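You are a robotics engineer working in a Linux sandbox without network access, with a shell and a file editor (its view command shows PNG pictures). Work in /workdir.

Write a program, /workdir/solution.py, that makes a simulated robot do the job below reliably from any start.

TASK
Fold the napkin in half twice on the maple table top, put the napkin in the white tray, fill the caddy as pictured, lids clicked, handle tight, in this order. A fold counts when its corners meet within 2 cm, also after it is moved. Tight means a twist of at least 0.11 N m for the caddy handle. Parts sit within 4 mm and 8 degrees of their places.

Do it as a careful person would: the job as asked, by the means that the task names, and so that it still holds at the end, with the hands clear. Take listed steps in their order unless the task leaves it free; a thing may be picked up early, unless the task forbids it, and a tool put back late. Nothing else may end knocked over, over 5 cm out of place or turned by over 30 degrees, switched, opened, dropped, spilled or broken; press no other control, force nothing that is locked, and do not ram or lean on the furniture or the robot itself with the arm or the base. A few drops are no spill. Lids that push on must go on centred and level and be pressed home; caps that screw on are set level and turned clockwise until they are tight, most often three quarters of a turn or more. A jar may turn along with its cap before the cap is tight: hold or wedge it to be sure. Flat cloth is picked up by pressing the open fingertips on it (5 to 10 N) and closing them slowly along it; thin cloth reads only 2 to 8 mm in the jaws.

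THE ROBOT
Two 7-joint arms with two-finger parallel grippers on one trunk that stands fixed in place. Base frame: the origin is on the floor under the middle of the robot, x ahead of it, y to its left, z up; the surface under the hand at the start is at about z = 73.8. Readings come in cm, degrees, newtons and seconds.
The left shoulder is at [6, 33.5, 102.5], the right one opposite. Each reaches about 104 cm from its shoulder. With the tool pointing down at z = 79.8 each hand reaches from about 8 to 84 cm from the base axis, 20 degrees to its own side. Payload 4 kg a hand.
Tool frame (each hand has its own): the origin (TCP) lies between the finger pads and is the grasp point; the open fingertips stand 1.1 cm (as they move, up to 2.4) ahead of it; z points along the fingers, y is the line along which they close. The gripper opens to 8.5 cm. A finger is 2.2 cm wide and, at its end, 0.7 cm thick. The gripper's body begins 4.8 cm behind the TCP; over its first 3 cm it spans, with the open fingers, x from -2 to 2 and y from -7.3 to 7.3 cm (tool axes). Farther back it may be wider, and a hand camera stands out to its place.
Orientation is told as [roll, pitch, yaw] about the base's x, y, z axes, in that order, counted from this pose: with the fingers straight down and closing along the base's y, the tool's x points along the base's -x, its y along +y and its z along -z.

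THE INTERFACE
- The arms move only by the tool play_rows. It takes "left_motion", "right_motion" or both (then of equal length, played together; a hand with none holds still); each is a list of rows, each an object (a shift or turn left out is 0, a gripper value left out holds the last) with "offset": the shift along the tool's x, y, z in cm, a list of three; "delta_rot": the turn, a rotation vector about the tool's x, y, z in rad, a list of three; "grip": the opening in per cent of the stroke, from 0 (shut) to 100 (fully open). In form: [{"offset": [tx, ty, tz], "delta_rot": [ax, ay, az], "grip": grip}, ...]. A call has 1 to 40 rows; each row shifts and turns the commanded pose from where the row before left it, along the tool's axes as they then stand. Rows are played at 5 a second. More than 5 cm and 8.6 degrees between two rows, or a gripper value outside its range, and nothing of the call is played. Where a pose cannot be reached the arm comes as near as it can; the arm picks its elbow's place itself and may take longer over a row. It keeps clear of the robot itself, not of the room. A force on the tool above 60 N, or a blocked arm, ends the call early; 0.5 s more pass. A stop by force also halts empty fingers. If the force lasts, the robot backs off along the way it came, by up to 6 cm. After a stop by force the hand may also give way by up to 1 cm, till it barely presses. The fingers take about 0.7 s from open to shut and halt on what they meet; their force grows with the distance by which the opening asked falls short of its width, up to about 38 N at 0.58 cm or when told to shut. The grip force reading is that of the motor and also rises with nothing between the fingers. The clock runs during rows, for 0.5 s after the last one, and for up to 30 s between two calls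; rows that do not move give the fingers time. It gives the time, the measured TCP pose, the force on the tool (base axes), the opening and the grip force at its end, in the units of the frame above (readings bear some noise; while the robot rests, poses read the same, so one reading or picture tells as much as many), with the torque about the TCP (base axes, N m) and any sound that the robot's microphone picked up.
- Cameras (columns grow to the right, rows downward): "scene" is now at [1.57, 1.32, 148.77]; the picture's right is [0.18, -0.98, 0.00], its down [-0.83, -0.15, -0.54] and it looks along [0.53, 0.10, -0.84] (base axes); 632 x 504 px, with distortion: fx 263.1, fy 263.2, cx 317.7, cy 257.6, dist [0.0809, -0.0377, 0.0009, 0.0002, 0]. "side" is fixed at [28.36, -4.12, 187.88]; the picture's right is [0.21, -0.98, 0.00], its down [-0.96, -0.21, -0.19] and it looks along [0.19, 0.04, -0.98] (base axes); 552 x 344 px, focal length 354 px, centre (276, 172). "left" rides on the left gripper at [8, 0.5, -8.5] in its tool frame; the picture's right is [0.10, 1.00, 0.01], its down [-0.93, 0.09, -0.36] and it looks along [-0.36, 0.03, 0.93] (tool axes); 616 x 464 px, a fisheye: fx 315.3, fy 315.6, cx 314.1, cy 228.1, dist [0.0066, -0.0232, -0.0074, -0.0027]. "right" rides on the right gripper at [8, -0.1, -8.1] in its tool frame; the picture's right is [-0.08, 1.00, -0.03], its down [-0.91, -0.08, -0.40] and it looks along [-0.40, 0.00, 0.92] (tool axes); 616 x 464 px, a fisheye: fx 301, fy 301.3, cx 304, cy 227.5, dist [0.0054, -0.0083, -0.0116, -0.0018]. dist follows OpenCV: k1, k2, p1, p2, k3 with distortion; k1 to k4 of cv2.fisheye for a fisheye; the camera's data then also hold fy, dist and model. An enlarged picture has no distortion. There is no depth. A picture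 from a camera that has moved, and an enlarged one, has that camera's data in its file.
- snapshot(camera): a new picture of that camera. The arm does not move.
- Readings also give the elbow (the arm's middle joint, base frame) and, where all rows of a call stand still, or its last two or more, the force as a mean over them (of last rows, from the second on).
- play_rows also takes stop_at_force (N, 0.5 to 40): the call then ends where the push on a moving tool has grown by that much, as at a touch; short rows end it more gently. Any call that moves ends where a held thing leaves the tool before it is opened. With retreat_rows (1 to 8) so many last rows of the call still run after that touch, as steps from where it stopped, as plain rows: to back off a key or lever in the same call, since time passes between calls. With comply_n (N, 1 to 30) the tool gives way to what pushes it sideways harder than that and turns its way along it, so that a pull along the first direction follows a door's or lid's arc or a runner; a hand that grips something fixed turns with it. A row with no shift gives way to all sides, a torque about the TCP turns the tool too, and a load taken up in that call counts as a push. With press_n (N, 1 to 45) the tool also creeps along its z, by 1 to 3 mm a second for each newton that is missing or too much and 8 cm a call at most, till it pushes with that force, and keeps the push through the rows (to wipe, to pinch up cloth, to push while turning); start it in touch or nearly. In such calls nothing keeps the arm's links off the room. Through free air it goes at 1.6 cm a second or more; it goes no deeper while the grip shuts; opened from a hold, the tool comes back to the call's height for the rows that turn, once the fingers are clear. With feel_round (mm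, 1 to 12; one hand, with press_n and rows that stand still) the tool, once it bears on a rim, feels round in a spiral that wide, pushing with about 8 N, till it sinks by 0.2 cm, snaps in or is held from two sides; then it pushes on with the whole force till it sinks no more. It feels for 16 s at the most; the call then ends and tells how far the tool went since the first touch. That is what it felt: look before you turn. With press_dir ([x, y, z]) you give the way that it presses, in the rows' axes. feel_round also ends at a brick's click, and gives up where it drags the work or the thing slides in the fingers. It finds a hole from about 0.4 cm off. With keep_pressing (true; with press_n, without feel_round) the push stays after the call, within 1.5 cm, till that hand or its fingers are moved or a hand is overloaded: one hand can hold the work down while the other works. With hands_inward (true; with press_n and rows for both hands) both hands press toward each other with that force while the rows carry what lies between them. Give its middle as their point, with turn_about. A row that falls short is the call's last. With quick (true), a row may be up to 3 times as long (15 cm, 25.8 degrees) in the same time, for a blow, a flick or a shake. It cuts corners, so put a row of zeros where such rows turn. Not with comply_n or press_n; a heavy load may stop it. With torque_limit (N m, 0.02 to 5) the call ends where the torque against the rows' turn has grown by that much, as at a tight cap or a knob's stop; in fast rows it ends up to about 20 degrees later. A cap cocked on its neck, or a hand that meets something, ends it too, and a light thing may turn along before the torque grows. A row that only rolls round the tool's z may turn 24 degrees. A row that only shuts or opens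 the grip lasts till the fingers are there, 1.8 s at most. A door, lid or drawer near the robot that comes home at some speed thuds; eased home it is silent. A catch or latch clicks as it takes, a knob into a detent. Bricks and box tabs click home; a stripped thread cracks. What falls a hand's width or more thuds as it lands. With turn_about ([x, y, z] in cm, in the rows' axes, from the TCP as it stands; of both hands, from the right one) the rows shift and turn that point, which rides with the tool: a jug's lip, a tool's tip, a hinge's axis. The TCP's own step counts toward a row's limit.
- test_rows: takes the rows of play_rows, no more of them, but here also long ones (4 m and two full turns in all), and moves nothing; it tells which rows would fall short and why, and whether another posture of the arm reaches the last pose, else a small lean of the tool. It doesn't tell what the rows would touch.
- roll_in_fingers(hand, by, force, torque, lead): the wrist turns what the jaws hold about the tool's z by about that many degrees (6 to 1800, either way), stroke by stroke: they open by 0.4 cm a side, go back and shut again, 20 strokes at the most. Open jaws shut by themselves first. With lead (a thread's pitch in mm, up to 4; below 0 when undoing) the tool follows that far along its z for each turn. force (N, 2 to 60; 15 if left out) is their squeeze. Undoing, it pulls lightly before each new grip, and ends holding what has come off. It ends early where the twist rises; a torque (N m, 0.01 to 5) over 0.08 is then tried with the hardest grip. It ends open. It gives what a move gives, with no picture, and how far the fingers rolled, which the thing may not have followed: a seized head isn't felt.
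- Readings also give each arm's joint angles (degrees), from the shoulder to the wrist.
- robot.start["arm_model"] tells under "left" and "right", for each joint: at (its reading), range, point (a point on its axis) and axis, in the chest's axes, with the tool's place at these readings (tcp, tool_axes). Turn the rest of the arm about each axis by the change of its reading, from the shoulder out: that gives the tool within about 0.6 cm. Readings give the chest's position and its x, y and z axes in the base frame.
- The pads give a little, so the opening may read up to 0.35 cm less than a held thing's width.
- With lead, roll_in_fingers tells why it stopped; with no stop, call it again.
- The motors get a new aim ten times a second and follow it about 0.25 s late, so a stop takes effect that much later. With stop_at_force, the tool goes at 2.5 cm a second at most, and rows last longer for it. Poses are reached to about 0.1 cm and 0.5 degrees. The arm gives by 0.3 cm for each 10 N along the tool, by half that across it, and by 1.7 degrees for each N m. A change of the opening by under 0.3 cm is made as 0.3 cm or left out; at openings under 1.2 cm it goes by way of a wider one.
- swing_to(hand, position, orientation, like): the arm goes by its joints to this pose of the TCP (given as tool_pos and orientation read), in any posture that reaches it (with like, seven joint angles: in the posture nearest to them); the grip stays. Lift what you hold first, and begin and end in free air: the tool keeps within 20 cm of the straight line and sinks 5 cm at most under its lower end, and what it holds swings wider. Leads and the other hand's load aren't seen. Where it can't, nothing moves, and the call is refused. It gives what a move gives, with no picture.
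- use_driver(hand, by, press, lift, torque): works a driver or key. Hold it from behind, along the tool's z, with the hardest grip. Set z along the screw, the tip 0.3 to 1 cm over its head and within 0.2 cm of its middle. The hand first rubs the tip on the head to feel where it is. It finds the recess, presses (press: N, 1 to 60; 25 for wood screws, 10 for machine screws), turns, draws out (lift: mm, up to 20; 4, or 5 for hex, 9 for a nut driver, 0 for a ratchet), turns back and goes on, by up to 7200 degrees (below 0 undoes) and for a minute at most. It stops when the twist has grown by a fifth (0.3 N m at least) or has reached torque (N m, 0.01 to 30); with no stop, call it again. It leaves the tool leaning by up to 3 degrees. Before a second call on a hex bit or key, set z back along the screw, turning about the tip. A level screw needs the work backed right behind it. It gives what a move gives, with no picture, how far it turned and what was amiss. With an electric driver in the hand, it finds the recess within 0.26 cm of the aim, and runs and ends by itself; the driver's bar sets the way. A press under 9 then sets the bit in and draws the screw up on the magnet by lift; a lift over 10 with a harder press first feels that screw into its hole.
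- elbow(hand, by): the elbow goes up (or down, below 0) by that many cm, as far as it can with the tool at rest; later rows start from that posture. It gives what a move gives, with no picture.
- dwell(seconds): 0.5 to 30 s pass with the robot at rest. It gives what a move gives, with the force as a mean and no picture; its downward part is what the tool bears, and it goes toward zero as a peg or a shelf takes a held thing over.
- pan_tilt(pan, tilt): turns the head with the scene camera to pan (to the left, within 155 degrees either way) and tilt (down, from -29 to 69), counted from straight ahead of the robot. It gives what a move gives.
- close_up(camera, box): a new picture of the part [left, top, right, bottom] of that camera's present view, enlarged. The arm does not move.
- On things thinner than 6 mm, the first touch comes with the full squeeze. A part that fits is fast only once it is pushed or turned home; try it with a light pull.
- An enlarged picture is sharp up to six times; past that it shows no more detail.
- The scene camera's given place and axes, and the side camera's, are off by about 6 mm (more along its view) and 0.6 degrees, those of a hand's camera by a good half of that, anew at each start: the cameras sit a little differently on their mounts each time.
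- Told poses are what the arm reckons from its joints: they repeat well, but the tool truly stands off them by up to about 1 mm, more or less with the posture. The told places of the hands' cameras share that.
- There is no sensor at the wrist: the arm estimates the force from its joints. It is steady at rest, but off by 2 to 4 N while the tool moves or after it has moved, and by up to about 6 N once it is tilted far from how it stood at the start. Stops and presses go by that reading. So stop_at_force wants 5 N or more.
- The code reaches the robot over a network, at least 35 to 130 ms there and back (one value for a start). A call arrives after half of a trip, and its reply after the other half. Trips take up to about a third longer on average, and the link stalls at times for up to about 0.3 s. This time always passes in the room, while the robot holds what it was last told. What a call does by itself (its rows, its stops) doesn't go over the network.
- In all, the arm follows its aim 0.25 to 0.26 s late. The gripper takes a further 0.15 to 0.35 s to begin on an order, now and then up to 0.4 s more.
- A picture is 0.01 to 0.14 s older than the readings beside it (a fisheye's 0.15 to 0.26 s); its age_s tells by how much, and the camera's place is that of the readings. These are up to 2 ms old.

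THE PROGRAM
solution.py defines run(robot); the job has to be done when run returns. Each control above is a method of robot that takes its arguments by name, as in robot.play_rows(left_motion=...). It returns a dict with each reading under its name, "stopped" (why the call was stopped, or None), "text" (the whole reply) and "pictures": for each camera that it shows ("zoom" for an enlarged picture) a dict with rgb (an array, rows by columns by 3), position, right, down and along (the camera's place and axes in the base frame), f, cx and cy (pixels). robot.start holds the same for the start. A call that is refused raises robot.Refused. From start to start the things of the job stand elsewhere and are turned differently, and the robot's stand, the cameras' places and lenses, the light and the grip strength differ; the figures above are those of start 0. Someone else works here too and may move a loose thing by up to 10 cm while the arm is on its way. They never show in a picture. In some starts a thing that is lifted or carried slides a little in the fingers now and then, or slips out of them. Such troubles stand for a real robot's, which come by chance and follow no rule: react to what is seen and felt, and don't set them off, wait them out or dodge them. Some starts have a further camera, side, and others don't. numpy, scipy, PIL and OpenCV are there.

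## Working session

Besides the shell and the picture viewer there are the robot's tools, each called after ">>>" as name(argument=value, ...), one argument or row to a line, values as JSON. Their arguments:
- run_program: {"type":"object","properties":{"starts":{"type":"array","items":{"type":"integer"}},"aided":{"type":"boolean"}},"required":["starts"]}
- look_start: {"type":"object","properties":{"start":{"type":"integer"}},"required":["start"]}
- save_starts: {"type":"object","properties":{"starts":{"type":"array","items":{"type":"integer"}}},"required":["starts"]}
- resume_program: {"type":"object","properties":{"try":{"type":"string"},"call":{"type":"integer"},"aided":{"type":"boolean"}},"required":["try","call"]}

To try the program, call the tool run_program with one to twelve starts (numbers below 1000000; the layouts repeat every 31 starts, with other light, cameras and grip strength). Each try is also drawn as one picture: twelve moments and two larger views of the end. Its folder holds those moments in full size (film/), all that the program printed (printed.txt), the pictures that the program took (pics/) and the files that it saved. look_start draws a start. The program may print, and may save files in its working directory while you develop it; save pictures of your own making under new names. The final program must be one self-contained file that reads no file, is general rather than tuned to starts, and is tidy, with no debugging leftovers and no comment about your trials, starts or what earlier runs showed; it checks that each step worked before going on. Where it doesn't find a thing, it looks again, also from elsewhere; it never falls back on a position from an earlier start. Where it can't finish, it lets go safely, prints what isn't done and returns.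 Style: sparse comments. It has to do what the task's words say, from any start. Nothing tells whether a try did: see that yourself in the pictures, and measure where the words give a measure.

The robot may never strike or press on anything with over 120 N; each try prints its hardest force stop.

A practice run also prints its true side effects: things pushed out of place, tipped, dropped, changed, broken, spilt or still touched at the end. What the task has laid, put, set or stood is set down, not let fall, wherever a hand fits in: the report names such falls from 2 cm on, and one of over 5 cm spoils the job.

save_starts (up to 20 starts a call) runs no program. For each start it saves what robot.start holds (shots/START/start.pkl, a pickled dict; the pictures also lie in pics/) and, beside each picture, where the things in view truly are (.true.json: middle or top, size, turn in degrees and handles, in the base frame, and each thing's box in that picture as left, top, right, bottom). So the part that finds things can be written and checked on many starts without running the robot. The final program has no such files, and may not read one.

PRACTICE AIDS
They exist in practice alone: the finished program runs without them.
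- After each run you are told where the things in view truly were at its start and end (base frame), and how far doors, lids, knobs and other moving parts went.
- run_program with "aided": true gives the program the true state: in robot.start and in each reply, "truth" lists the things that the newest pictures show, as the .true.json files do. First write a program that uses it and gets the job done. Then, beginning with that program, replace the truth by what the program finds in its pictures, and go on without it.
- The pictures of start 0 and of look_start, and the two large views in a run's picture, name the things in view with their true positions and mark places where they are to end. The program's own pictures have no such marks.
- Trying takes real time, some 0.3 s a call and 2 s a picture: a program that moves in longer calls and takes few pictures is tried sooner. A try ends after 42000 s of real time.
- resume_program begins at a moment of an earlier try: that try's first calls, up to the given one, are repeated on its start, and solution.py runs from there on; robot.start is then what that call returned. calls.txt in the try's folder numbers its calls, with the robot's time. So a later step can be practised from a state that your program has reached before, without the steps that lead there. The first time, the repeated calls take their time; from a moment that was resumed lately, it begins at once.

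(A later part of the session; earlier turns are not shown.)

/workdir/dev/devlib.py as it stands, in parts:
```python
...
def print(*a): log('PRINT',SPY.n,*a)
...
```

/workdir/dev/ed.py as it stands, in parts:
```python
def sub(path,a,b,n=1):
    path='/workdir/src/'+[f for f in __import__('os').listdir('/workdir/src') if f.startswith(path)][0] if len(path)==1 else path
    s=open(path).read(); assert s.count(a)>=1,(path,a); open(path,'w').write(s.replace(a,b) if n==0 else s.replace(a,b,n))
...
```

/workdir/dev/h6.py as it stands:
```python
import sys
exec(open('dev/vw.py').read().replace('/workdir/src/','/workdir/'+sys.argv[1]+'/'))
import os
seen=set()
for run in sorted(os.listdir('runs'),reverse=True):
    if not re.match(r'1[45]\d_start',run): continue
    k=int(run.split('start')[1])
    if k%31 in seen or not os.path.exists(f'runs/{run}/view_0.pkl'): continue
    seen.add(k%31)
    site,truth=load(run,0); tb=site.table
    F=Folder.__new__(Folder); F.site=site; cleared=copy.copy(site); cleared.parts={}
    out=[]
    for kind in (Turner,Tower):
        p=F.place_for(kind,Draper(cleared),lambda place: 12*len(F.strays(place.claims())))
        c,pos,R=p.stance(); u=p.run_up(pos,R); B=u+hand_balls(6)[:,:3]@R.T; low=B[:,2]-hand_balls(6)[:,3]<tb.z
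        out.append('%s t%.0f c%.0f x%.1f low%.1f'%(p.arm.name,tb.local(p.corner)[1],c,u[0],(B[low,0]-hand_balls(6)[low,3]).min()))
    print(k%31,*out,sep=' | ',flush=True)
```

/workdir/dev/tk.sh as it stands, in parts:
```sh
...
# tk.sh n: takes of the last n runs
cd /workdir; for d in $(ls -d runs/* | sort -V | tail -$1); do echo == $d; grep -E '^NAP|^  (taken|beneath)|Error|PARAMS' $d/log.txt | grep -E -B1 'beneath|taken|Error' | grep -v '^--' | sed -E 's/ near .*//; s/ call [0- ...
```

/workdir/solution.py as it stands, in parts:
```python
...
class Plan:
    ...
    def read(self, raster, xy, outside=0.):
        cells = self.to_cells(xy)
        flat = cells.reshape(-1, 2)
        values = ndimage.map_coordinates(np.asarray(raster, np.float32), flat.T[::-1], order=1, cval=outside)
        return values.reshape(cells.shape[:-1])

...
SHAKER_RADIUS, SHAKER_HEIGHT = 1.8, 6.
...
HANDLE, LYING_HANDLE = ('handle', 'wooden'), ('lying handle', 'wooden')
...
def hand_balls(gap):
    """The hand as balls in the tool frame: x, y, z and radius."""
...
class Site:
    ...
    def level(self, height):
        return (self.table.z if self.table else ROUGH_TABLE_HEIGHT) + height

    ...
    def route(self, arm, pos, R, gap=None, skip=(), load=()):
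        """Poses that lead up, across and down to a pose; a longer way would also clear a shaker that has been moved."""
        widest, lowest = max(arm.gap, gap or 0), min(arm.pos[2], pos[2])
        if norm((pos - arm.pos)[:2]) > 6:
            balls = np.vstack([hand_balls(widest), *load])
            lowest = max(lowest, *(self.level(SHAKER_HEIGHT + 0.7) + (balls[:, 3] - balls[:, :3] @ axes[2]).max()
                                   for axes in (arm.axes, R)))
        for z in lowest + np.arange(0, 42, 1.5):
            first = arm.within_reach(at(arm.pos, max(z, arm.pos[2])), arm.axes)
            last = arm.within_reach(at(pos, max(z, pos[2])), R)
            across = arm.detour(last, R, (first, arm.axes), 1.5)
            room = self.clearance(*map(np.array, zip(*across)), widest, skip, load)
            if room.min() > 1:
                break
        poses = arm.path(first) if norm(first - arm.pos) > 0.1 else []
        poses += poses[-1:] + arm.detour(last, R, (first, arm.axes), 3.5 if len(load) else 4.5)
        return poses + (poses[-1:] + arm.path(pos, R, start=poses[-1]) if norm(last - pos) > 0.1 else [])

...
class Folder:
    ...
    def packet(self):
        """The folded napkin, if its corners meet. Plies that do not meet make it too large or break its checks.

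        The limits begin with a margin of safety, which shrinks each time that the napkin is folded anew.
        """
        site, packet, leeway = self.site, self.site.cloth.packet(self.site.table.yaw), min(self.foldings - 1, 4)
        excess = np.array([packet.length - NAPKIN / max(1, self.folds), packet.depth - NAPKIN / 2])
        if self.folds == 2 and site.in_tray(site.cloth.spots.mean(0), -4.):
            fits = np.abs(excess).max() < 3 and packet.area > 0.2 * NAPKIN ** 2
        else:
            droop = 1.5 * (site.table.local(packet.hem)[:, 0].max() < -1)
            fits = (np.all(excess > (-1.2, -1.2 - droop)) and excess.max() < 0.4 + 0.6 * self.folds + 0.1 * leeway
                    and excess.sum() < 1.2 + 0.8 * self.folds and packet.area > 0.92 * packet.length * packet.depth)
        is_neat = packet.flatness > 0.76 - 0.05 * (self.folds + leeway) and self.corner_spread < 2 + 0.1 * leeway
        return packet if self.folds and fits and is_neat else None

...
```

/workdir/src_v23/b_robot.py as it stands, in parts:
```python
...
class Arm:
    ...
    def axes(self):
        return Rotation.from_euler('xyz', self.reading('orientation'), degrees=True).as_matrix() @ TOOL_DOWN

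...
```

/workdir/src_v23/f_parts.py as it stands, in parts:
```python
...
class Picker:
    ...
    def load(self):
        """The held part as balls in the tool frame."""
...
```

```bash
cd /workdir && python3 - <<'E'
import pickle
rows=pickle.load(open('/tmp/rows.pkl','rb'))
for r in rows:
    n=r[2]
    if n[-1][3] and n[-1][2]-n[1][2]>0.45 and int(r[0][:3])>=140: print(r[0],[(a,c,d) for a,b,c,d in n])
E
grep -v '^  #' runs/154_start214/log.txt | grep -A12 "^pull" | tail -22 | cut -c1-330; ls runs/154_start214 | head -30
```

```text
141_start15 [(11, 31.2, False), (12, 1.9, False), (13, 1.9, False), (14, 3.4, True)]
154_start205 [(31, 31.5, False), (32, 0.9, False), (33, 0.9, False), (34, 0.9, False), (35, 1.9, True)]
154_start214 [(30, 31.0, False), (31, 1.0, False), (32, 1.0, False), (33, 1.2, False), (34, 2.1, True)]
156_start239 [(70, 30.9, False), (71, 1.1, False), (72, 1.1, False), (73, 1.7, False), (74, 1.8, True)]
156_start245 [(24, 31.0, False), (25, 0.7, False), (26, 0.7, False), (27, 1.4, False), (28, 6.6, True)]
156_start245 [(51, 31.4, False), (52, 1.0, False), (53, 1.0, False), (54, 1.5, False), (55, 1.7, True)]
157_start239 [(59, 31.7, False), (60, 1.4, False), (61, 1.4, False), (62, 1.6, False), (63, 1.9, True)]
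packet [[2.2, 68.4], [2.1, 52.3]] [ 16.09  16.51 265.54   0.58]
seen spread 0.8
NAP 18 call 299 0.26 2.6,68.0,0.1 2.2,68.1,0.1 2.9,68.1,0.4 2.2,68.2,0.0 near [0.4 0.1 0.4 0.1] spread 0.8
packet [[2.2, 68.4], [2.1, 52.3]] [ 16.1   16.52 265.61   0.58]
take -142 (4.5, 7, False) 
pinched 8 [('right', [8.1, 58.2], 0.14)]
NAP 19 call 308 0.26
take -152 (4.7, 14, True) proper
--
pull
NAP 30 call 434 0.46 3.0,67.3,0.0 3.5,67.0,0.1 -1.4,36.7,2.1 -1.1,37.0,1.9 near [0.6 0.6 0.5 0.5] spread 31.0
arc 21 [[-46.0, -3.0], [-19.0, 23.0]]
  over 3.0,67.3,0.0 3.3,66.8,0.2 1.8,64.8,2.9 2.0,64.7,2.9 g 0.47 0.22 call 436
NAP 31 call 450 0.26 2.8,67.4,0.0 3.1,67.1,0.2 2.3,67.3,0.4 2.3,66.7,0.5 near [0.5 0.5 0.6 0.6] spread 1.0
packet [[2.4, 67.6], [2.0, 51.7]] [ 15.9   16.5  271.17   0.73]
seen spread 1.2
NAP 32 call 453 0.26 2.8,67.4,0.0 3.1,67.1,0.2 2.3,67.3,0.4 2.3,66.7,0.5 near [0.5 0.5 0.6 0.6] spread 1.0
packet [[2.4, 67.6], [2.0, 51.7]] [ 15.9   16.5  271.19   0.74]
place Tower left 43 160
slide left 2
NAP 33 call 461 0.27 -2.9,42.9,-0.5 -2.5,42.7,0.0 -3.3,42.5,0.2 -3.1,42.0,0.3 near [0.7 0.7 0.5 0.5] spread 1.2
packet [[-3.4, 43.0], [3.3, 27.9]] [ 16.5   16.64 274.25   0.79]
calls.txt
film
film.png
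log.txt
pics
printed.txt
solution.py
state_0.pkl
state_1.pkl
state_10.pkl
state_11.pkl
state_12.pkl
state_13.pkl
state_14.pkl
state_15.pkl
state_16.pkl
state_17.pkl
state_18.pkl
state_19.pkl
state_2.pkl
state_20.pkl
state_21.pkl
state_22.pkl
state_23.pkl
state_24.pkl
state_25.pkl
state_26.pkl
state_27.pkl
state_28.pkl
state_29.pkl
```

```bash
cd /workdir && for r in $(ls runs | grep -E '^15[0-7]_'); do f=runs/$r/log.txt; [ -f $f ] || continue; grep -v '^  #' $f | grep -E "^(NAP|track|tray moved)" | awk -v r=$r '/^track/{print r; print "  " p; print "  " $0; t=1; next} /^tray moved/{print "  " $0; next} /^NAP/{if(t){print "  " $0; t=0}; p=$0}' | sed -E 's/ call [0-9]+//; s/ near \[[^]]*\]//' | cut -c1-130; done
```

```text
151_start155
  NAP 15 0.27 -3.0,34.4,0.1 -3.1,34.0,-0.4 -2.9,33.6,-0.3 -2.5,33.9,-0.6 spread 1.0
  track 108 0 [[-2.0, 32.0], [16.0, 53.0], [22.0, 83.0]] [-95. -73.]
  NAP 16 0.27 25.0,86.4,0.7 24.6,86.5,0.5 24.2,86.0,0.5 24.5,85.8,0.5 spread 0.9
151_start161
  NAP 42 0.27 -2.4,43.0,0.2 -1.7,43.2,1.2 -2.7,43.2,-0.7 -2.6,41.5,0.3 spread 2.1
  track 107 0 [[-2.0, 41.0], [16.0, 57.0], [31.0, 80.0]] [-104. -107.]
  NAP 43 0.26 33.5,80.4,1.1 33.1,79.8,1.9 34.1,80.7,0.4 32.3,81.1,0.9 spread 2.0
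151_start163
  NAP 15 0.27 -2.7,31.5,-0.1 -2.7,29.7,0.6 -3.2,30.7,-0.7 -2.8,30.2,-0.5 spread 1.9
  track 115 0 [[-2.0, 29.0], [16.0, 53.0], [13.0, 81.0]] [-91. -54.]
  NAP 16 0.27 14.8,84.4,0.6 13.3,83.3,1.2 14.0,84.2,0.4 14.0,84.0,0.5 spread 1.9
151_start164
  NAP 14 0.27 -3.5,40.6,-0.4 -2.5,40.7,0.8 -3.1,40.2,0.4 -2.8,40.3,-0.2 spread 1.6
  track 102 0 [[-2.0, 39.0], [15.0, 56.0], [24.0, 84.0]] [-98. -80.]
  NAP 15 0.27 26.1,86.5,0.6 26.0,85.7,1.3 25.6,86.0,1.3 25.9,86.0,0.6 spread 1.1
151_start168
  NAP 51 0.27 -2.9,46.3,0.0 -2.7,45.1,-0.1 -3.1,45.0,-0.2 -2.0,47.6,0.4 spread 2.8
  track 123 0 [[-2.0, 44.0], [11.0, 68.0], [32.0, 80.0]] [ -87. -143.]
  NAP 52 0.27 34.7,79.5,1.1 33.9,80.7,0.6 34.2,80.5,0.4 34.7,78.8,1.7 spread 2.4
151_start170
  NAP 40 0.27 -2.9,53.9,-0.6 -1.7,53.0,-0.0 -1.9,53.2,-0.1 -3.0,53.0,0.5 spread 1.7
  track 122 0 [[-2.0, 52.0], [16.0, 67.0], [36.0, 82.0]] [-104. -130.]
  NAP 41 0.27 40.5,81.0,0.5 38.9,80.6,0.6 39.3,80.5,0.5 39.1,82.2,0.9 spread 1.9
151_start172
  NAP 15 0.27 -2.3,33.3,-0.2 -3.1,34.1,-0.5 -3.1,33.9,0.3 -2.2,32.9,-0.4 spread 1.5
  track 99 0 [[-2.0, 32.0], [12.0, 55.0], [25.0, 79.0]] [ -82. -105.]
  NAP 16 0.28 27.3,79.3,0.6 28.0,80.5,0.4 27.7,80.3,1.1 26.7,79.6,0.4 spread 1.6
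151_start185
  NAP 14 0.28 -2.8,51.6,-0.3 -2.0,52.7,-0.4 -1.8,53.7,0.0 -2.4,52.0,-0.2 spread 2.3
  track 106 0 [[-2.0, 51.0], [16.0, 61.0], [30.0, 82.0]] [-99. -93.]
  NAP 15 0.28 30.6,83.5,0.4 32.0,83.0,0.4 32.9,82.7,0.5 31.0,83.2,0.4 spread 2.4
154_start189
  NAP 17 0.26 -3.0,30.7,0.3 -2.5,30.9,-1.3 -2.9,31.0,-0.9 -2.9,31.4,-0.9 spread 1.7
  track 117 0 [[-2.0, 29.0], [6.0, 59.0], [25.0, 79.0]] [ -67. -129.]
  NAPKIN FAILED the caddy, the tray and the napkin are not all to be seen
154_start205
  NAP 34 0.27 -2.4,51.1,-0.2 -2.5,51.0,-0.1 -2.9,50.9,-0.2 -2.4,51.4,0.3 spread 0.9
  track 106 0 [[-2.0, 48.0], [11.0, 64.0], [23.0, 85.0]] [ -87. -100.]
  NAP 35 0.26 26.2,86.1,0.5 26.1,86.1,0.6 26.0,86.2,0.7 26.0,85.5,2.3 spread 1.9
154_start207
  NAP 27 0.27 -3.2,31.0,0.5 -3.3,31.5,-0.2 -2.8,31.7,-0.2 -2.6,31.6,-0.3 spread 1.1
  track 114 0 [[-2.0, 30.0], [15.0, 55.0], [35.0, 81.0]] [ -88. -119.]
  NAP 28 0.27 38.1,82.1,0.7 38.8,82.2,0.5 38.7,81.5,0.5 38.5,81.2,0.3 spread 1.1
154_start209
  NAP 43 0.26 -2.6,30.0,0.5 -3.0,29.6,0.4 -3.1,30.0,-0.2 -2.6,30.6,0.7 spread 1.2
  track 115 0 [[-2.0, 28.0], [14.0, 56.0], [36.0, 79.0]] [ -86. -127.]
  NAP 44 0.26 39.4,79.6,0.7 39.5,79.8,0.6 39.6,79.6,0.4 39.7,78.8,0.8 spread 1.0
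154_start211
  NAP 15 0.27 -2.4,38.8,-0.4 -3.0,39.5,-0.6 -3.4,38.7,0.6 -2.4,39.0,-0.5 spread 1.5
  track 122 0 [[-2.0, 37.0], [18.0, 58.0], [11.0, 82.0]] [-101.  -41.]
  NAP 16 0.27 12.3,84.8,0.7 11.2,85.6,0.4 10.8,84.9,0.7 12.2,84.8,0.4 spread 1.5
154_start212
  NAP 15 0.26 -3.0,44.4,-0.3 -2.5,44.5,-0.3 -2.9,44.3,-0.5 -2.3,45.1,-0.1 spread 1.0
  track 107 0 [[-2.0, 42.0], [9.0, 62.0], [24.0, 77.0]] [ -78. -122.]
  NAP 16 0.26 27.5,77.0,0.7 27.3,76.5,0.6 27.3,76.7,0.4 27.5,76.0,0.7 spread 1.0
154_start213
  NAP 30 0.26 -2.7,53.0,0.8 -2.7,52.7,-0.3 -2.7,52.5,-0.2 -3.2,52.9,0.0 spread 1.1
  track 120 0 [[-2.0, 50.0], [6.0, 73.0], [26.0, 83.0]] [ -77. -133.]
  NAP 31 0.26 28.9,81.9,1.4 29.0,81.9,0.4 28.8,82.0,0.4 29.4,82.2,0.5 spread 1.1
154_start214
  NAP 33 0.27 -2.9,42.9,-0.5 -2.5,42.7,0.0 -3.3,42.5,0.2 -3.1,42.0,0.3 spread 1.2
  track 151 0 [[-2.0, 41.0], [26.0, 59.0], [32.0, 87.0]] [-118.  -62.]
  NAP 34 0.27 35.6,90.5,0.4 35.6,90.4,0.5 34.7,90.7,1.0 33.6,89.9,0.8 spread 2.1
156_start218
  NAP 42 0.27 -3.0,40.0,-0.4 -2.9,40.1,-0.3 -2.7,40.5,-0.2 -3.1,39.6,0.2 spread 1.1
  track 101 0 [[-2.0, 38.0], [7.0, 60.0], [21.0, 77.0]] [ -69. -115.]
  NAP 43 0.26 23.9,77.5,0.7 24.1,77.5,0.8 24.4,77.1,1.2 23.5,77.8,1.3 spread 1.1
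156_start219
  NAP 16 0.27 -3.0,38.4,-0.3 -3.2,37.7,0.4 -2.6,38.6,-0.5 -1.7,39.0,0.1 spread 2.1
  track 128 0 [[-2.0, 36.0], [23.0, 56.0], [28.0, 83.0]] [-114.  -65.]
  NAP 17 0.27 29.9,86.1,0.4 28.9,85.7,1.0 30.4,85.7,0.4 31.1,85.2,0.5 spread 2.3
156_start221
  NAP 35 0.27 -2.2,46.8,-0.2 -2.9,47.1,-0.6 -2.7,47.2,1.6 -2.3,47.0,-0.3 spread 2.2
  track 91 0 [[-2.0, 45.0], [7.0, 65.0], [20.0, 82.0]] [ -68. -108.]
  NAP 36 0.27 22.7,82.4,0.5 23.5,83.5,0.4 23.2,83.2,1.3 22.7,82.8,0.4 spread 1.4
156_start225
  NAP 16 0.26 -3.1,31.3,-0.3 -3.3,31.1,0.5 -3.1,31.4,-1.0 -2.2,31.7,-0.1 spread 1.5
  track 115 0 [[-2.0, 29.0], [16.0, 53.0], [13.0, 81.0]] [-90. -53.]
  NAP 17 0.27 14.2,84.6,0.5 13.9,84.3,0.9 14.3,84.4,0.5 14.9,84.0,0.6 spread 1.2
156_start229
  NAP 16 0.27 -2.6,45.5,-0.1 -2.3,45.8,0.0 -2.5,47.2,-1.0 -3.1,46.2,0.8 spread 2.1
  track 95 0 [[-2.0, 45.0], [10.0, 63.0], [28.0, 76.0]] [ -79. -122.]
  NAP 17 0.27 29.8,76.8,0.4 29.8,76.5,0.5 31.5,75.9,0.4 30.7,77.0,0.8 spread 1.9
156_start230
  NAP 17 0.26 -2.7,53.7,-0.8 -2.3,54.2,-1.4 -3.0,53.5,0.3 -3.2,54.0,0.2 spread 1.9
  track 117 0 [[-2.0, 52.0], [11.0, 70.0], [31.0, 80.0]] [ -82. -136.]
  NAP 18 0.26 35.0,79.5,0.7 35.1,79.7,0.5 34.6,80.0,1.3 35.2,80.0,1.0 spread 1.0
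156_start234
  NAP 25 0.27 -3.2,36.9,-0.7 -2.9,36.9,-0.3 -2.9,36.6,-0.2 -3.0,36.4,-0.2 spread 0.7
  track 97 0 [[-2.0, 35.0], [12.0, 55.0], [25.0, 79.0]] [ -83. -105.]
  NAP 26 0.27 28.2,80.2,0.4 28.1,80.1,0.5 28.1,79.9,0.6 27.9,80.2,0.6 spread 0.4
156_start236
  NAP 26 0.26 -3.1,48.8,-0.3 -3.0,49.1,0.3 -2.9,48.6,-0.1 -2.9,48.9,-0.1 spread 0.7
  track 106 0 [[-2.0, 47.0], [12.0, 63.0], [23.0, 85.0]] [ -89. -101.]
  NAP 27 0.26 25.8,86.7,0.5 25.9,86.4,1.2 25.5,86.4,0.7 25.8,86.6,0.6 spread 0.8
156_start239
  NAP 73 0.27 -2.5,52.4,-1.2 -3.0,52.2,-1.0 -3.3,51.6,-0.0 -2.8,52.3,-1.5 spread 1.7
  track 110 0 [[-2.0, 50.0], [17.0, 64.0], [35.0, 84.0]] [-110. -103.]
  NAP 74 0.27 37.4,85.7,0.6 37.1,86.2,0.8 35.8,86.2,1.3 37.2,86.0,0.6 spread 1.8
156_start243
  NAP 23 0.26 -2.2,45.3,0.3 -2.1,44.4,-0.3 -2.3,44.2,-0.3 -3.1,44.1,-0.4 spread 1.7
  track 107 0 [[-2.0, 43.0], [9.0, 62.0], [24.0, 77.0]] [ -81. -124.]
  NAP 24 0.27 27.4,75.8,0.7 26.9,76.3,0.5 26.8,76.5,0.5 27.1,77.4,0.7 spread 1.6
156_start245
  NAP 27 0.27 -2.7,42.0,-0.0 -3.1,42.5,-0.4 -2.6,42.6,-0.3 -2.4,42.2,-1.4 spread 1.4
  track 151 0 [[-2.0, 41.0], [25.0, 59.0], [32.0, 87.0]] [-119.  -63.]
  NAP 28 0.26 30.7,85.6,2.1 31.0,86.6,2.7 35.4,90.0,0.5 35.1,90.0,0.4 spread 6.6
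156_start245
  NAP 54 0.27 -3.0,42.6,-0.2 -3.1,42.0,0.5 -3.1,42.9,-0.7 -2.8,42.7,-0.5 spread 1.5
  track 152 0 [[-2.0, 41.0], [25.0, 59.0], [32.0, 87.0]] [-119.  -63.]
  NAP 55 0.27 35.1,90.4,0.7 34.0,90.0,0.9 35.5,90.7,0.5 35.6,90.7,0.8 spread 1.7
156_start247
  NAP 55 0.28 -2.5,49.2,-0.3 -3.1,48.5,0.3 -2.7,46.3,0.9 -2.6,49.1,-0.9 spread 3.3
  track 103 0 [[-2.0, 47.0], [15.0, 61.0], [29.0, 82.0]] [-101.  -95.]
  NAP 56 0.25 -2.1,52.1,-3.0 -3.0,51.5,-3.2 -3.5,49.5,-3.4 -1.7,52.1,-3.5 spread 3.1
156_start247
  NAP 58 0.27 -2.5,49.1,-0.3 -2.9,48.3,-0.1 -2.8,46.3,0.4 -2.5,49.1,-0.8 spread 3.1
  track 102 0 [[-2.0, 47.0], [15.0, 61.0], [30.0, 82.0]] [-101.  -94.]
  NAP 59 0.25 -1.7,52.5,-2.9 -2.7,51.9,-3.0 -3.3,50.1,-3.2 -1.3,52.5,-3.3 spread 3.2
156_start247
  NAP 76 0.26 -3.1,48.0,-0.7 -2.5,46.8,0.4 -2.5,49.0,0.7 -2.2,48.4,0.1 spread 2.2
  track 103 0 [[-2.0, 46.0], [15.0, 61.0], [30.0, 82.0]] [-102.  -95.]
  NAP 77 0.27 6.6,63.3,-0.0 5.2,62.3,0.6 7.4,63.2,1.2 6.6,62.8,0.2 spread 2.4
156_start247
  NAP 78 0.26 10.3,55.1,0.2 9.0,54.5,0.6 11.4,54.3,0.8 10.3,54.5,0.3 spread 2.4
  track 104 0 [[-2.0, 46.0], [15.0, 60.0], [30.0, 81.0]] [-103.  -95.]
  NAP 79 0.26 18.0,52.9,0.1 17.0,53.3,0.6 17.8,51.4,0.6 17.7,52.4,0.1 spread 2.1
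156_start247
  NAP 81 0.27 18.2,41.3,0.1 17.5,41.9,0.6 17.5,39.9,0.7 17.7,40.9,0.1 spread 2.0
  track 103 0 [[-2.0, 46.0], [15.0, 61.0], [30.0, 82.0]] [-101.  -95.]
  NAP 82 0.26 15.6,41.5,0.1 15.1,42.3,0.6 14.7,40.3,0.9 15.1,41.2,0.2 spread 2.0
157_start216
  NAP 18 0.27 -3.2,52.3,-0.4 -2.6,51.8,-0.3 -2.8,51.7,-0.5 -3.3,51.9,0.0 spread 0.8
  track 107 0 [[-2.0, 50.0], [16.0, 61.0], [30.0, 82.0]] [-100.  -95.]
  NAP 19 0.27 32.1,83.7,0.5 31.6,83.1,0.5 31.6,83.2,0.4 31.3,83.6,0.7 spread 0.7
157_start239
  NAP 62 0.26 -3.2,52.3,-0.6 -2.6,51.6,-0.4 -2.8,52.5,0.1 -2.7,51.2,0.5 spread 1.6
  track 110 0 [[-2.0, 50.0], [17.0, 65.0], [35.0, 84.0]] [-111. -104.]
  NAP 63 0.27 37.5,85.8,0.4 36.9,85.5,0.5 37.4,85.7,0.6 35.7,85.8,1.2 spread 1.9
157_start247
  NAP 22 0.26 -3.2,46.4,-0.2 -2.8,46.1,-0.8 -2.4,46.4,-0.5 -3.1,46.9,-0.3 spread 1.0
  track 101 0 [[-2.0, 45.0], [15.0, 59.0], [29.0, 82.0]] [-101.  -94.]
  NAP 23 0.27 5.4,59.8,0.3 5.4,59.7,-0.0 5.5,59.5,0.1 5.8,60.3,0.1 spread 0.9
157_start247
  NAP 48 0.26 -2.5,46.9,-0.2 -2.5,46.2,-0.1 -1.5,47.2,0.4 -2.4,45.8,-1.3 spread 2.4
  track 101 0 [[-2.0, 44.0], [15.0, 59.0], [29.0, 82.0]] [-102.  -95.]
  NAP 49 0.27 32.3,83.2,0.4 31.6,83.1,0.5 31.7,82.7,1.1 31.2,83.5,0.4 spread 1.2
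```

```bash
cd /workdir && python3 - <<'E'
exec(open('dev/ed.py').read())
sub('e','''        """Poses that lead up, across and down to a pose; a longer way would also clear a shaker that has been moved."""''','''        """Poses that lead up, across and down to a pose; a longer way would also clear a part that has been moved."""''')
sub('e','''            balls = np.vstack([hand_balls(widest), *load])
            lowest = max(lowest, *(self.level(SHAKER_HEIGHT + 0.7) + (balls[:, 3] - balls[:, :3] @ axes[2]).max()''','''            balls, tallest = np.vstack([hand_balls(widest), *load]), max(SHAKER_HEIGHT, self.fitted.get(HANDLE, 0) + 1)
            lowest = max(lowest, *(self.level(tallest + 0.7) + (balls[:, 3] - balls[:, :3] @ axes[2]).max()''')
sub('i','self.corner_spread < 2 + 0.1 * leeway','self.corner_spread < 1.5 + 0.1 * leeway')
E
dev/final.sh; awk 'length>120' solution.py; timeout 25 python3 dev/h6.py src 2>&1 | tail -5; cp -r src src_v24; cp solution.py dev/solution_v24.py; grep -n "def within_reach" -A14 src/b_robot.py; grep -n "travel(" src/*.py
```

```text
  2947  17473 152521 solution.py
15 | right t20 c181 x20.2 low15.5 | left t68 c468 x16.9 low11.0
28 | right t37 c7 x42.3 low38.5 | left t43 c8 x42.0 low37.8
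26 | left t53 c9 x37.8 low34.8 | left t45 c8 x37.0 low33.3
19 | left t53 c7 x45.2 low41.7 | left t49 c7 x44.9 low41.5
17 | right t25 c17 x30.2 low27.5 | left t37 c15 x30.9 low27.5
65:    def within_reach(self, pos, R):
66-        """The nearest pose on the same level that the arm reaches."""
67-        wrist = pos - WRIST * R[:, 2] - self.shoulder
68-        limits = np.sqrt(np.maximum(0, np.square([CROUCH, STRETCH]) - wrist[2] ** 2))
69-        return pos + at(unit(wrist[:2]) * np.clip(norm(wrist[:2]), *limits) - wrist[:2], 0)
70-
71-    def detour(self, pos, R, start, speed):
72-        """A path that bends round the shoulder where the wrist would come too near to it."""
73-        poses = [start]
74-        for point, axes in self.path(pos, R, start, speed):
75-            poses += self.path(self.within_reach(point, axes), axes, poses[-1], 4.9)
76-        return poses[1:]
77-
78-    def path(self, pos, R=None, start=None, speed=4.5, rows=None):
79-        """Poses on a straight line, the wrist rolling the way round that its stops allow."""
src/e_site.py:141:    def travel(self, arm, pos, R, gap=None, skip=(), load=()):
src/e_site.py:310:        self.travel(arm, pos + 9 * UP, R, 0)
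src/e_site.py:341:            self.travel(arm, pos, R, STROKE)
src/f_parts.py:60:        site.travel(arm, pos, R, gap, *carried)
src/f_parts.py:124:        site.travel(arm, arm.within_reach(pos + 7 * UP, R), R, 0)
src/f_parts.py:181:        site.travel(self.arm, self.arm.within_reach(pos + 7 * UP, R), R, None, [name], self.load())
src/i_napkin.py:106:            site.travel(arm, arm.within_reach(pos + at(aside, 9), R), R, plan.pinches[arm].gap)
src/i_napkin.py:314:        site.travel(arm, arm.within_reach(pos + 5 * UP, R), R, SCOOP_GAP)
src/i_napkin.py:382:        site.travel(arm, before + 4.5 * UP, R, SCOOP_GAP)
```

```bash
cd /workdir && diff -r src src_v24 && cmp solution.py dev/solution_v24.py && diff dev/solution_v23.py solution.py; ls runs | tail -3
```

```text
948c948
<         """Poses that lead up, across and down to a pose; a longer way would also clear a shaker that has been moved."""
---
>         """Poses that lead up, across and down to a pose; a longer way would also clear a part that has been moved."""
951,952c951,952
<             balls = np.vstack([hand_balls(widest), *load])
<             lowest = max(lowest, *(self.level(SHAKER_HEIGHT + 0.7) + (balls[:, 3] - balls[:, :3] @ axes[2]).max()
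---
>             balls, tallest = np.vstack([hand_balls(widest), *load]), max(SHAKER_HEIGHT, self.fitted.get(HANDLE, 0) + 1)
>             lowest = max(lowest, *(self.level(tallest + 0.7) + (balls[:, 3] - balls[:, :3] @ axes[2]).max()
2778c2778
<         is_neat = packet.flatness > 0.76 - 0.05 * (self.folds + leeway) and self.corner_spread < 2 + 0.1 * leeway
---
>         is_neat = packet.flatness > 0.76 - 0.05 * (self.folds + leeway) and self.corner_spread < 1.5 + 0.1 * leeway
158_start257
158_start258
158_start259
```

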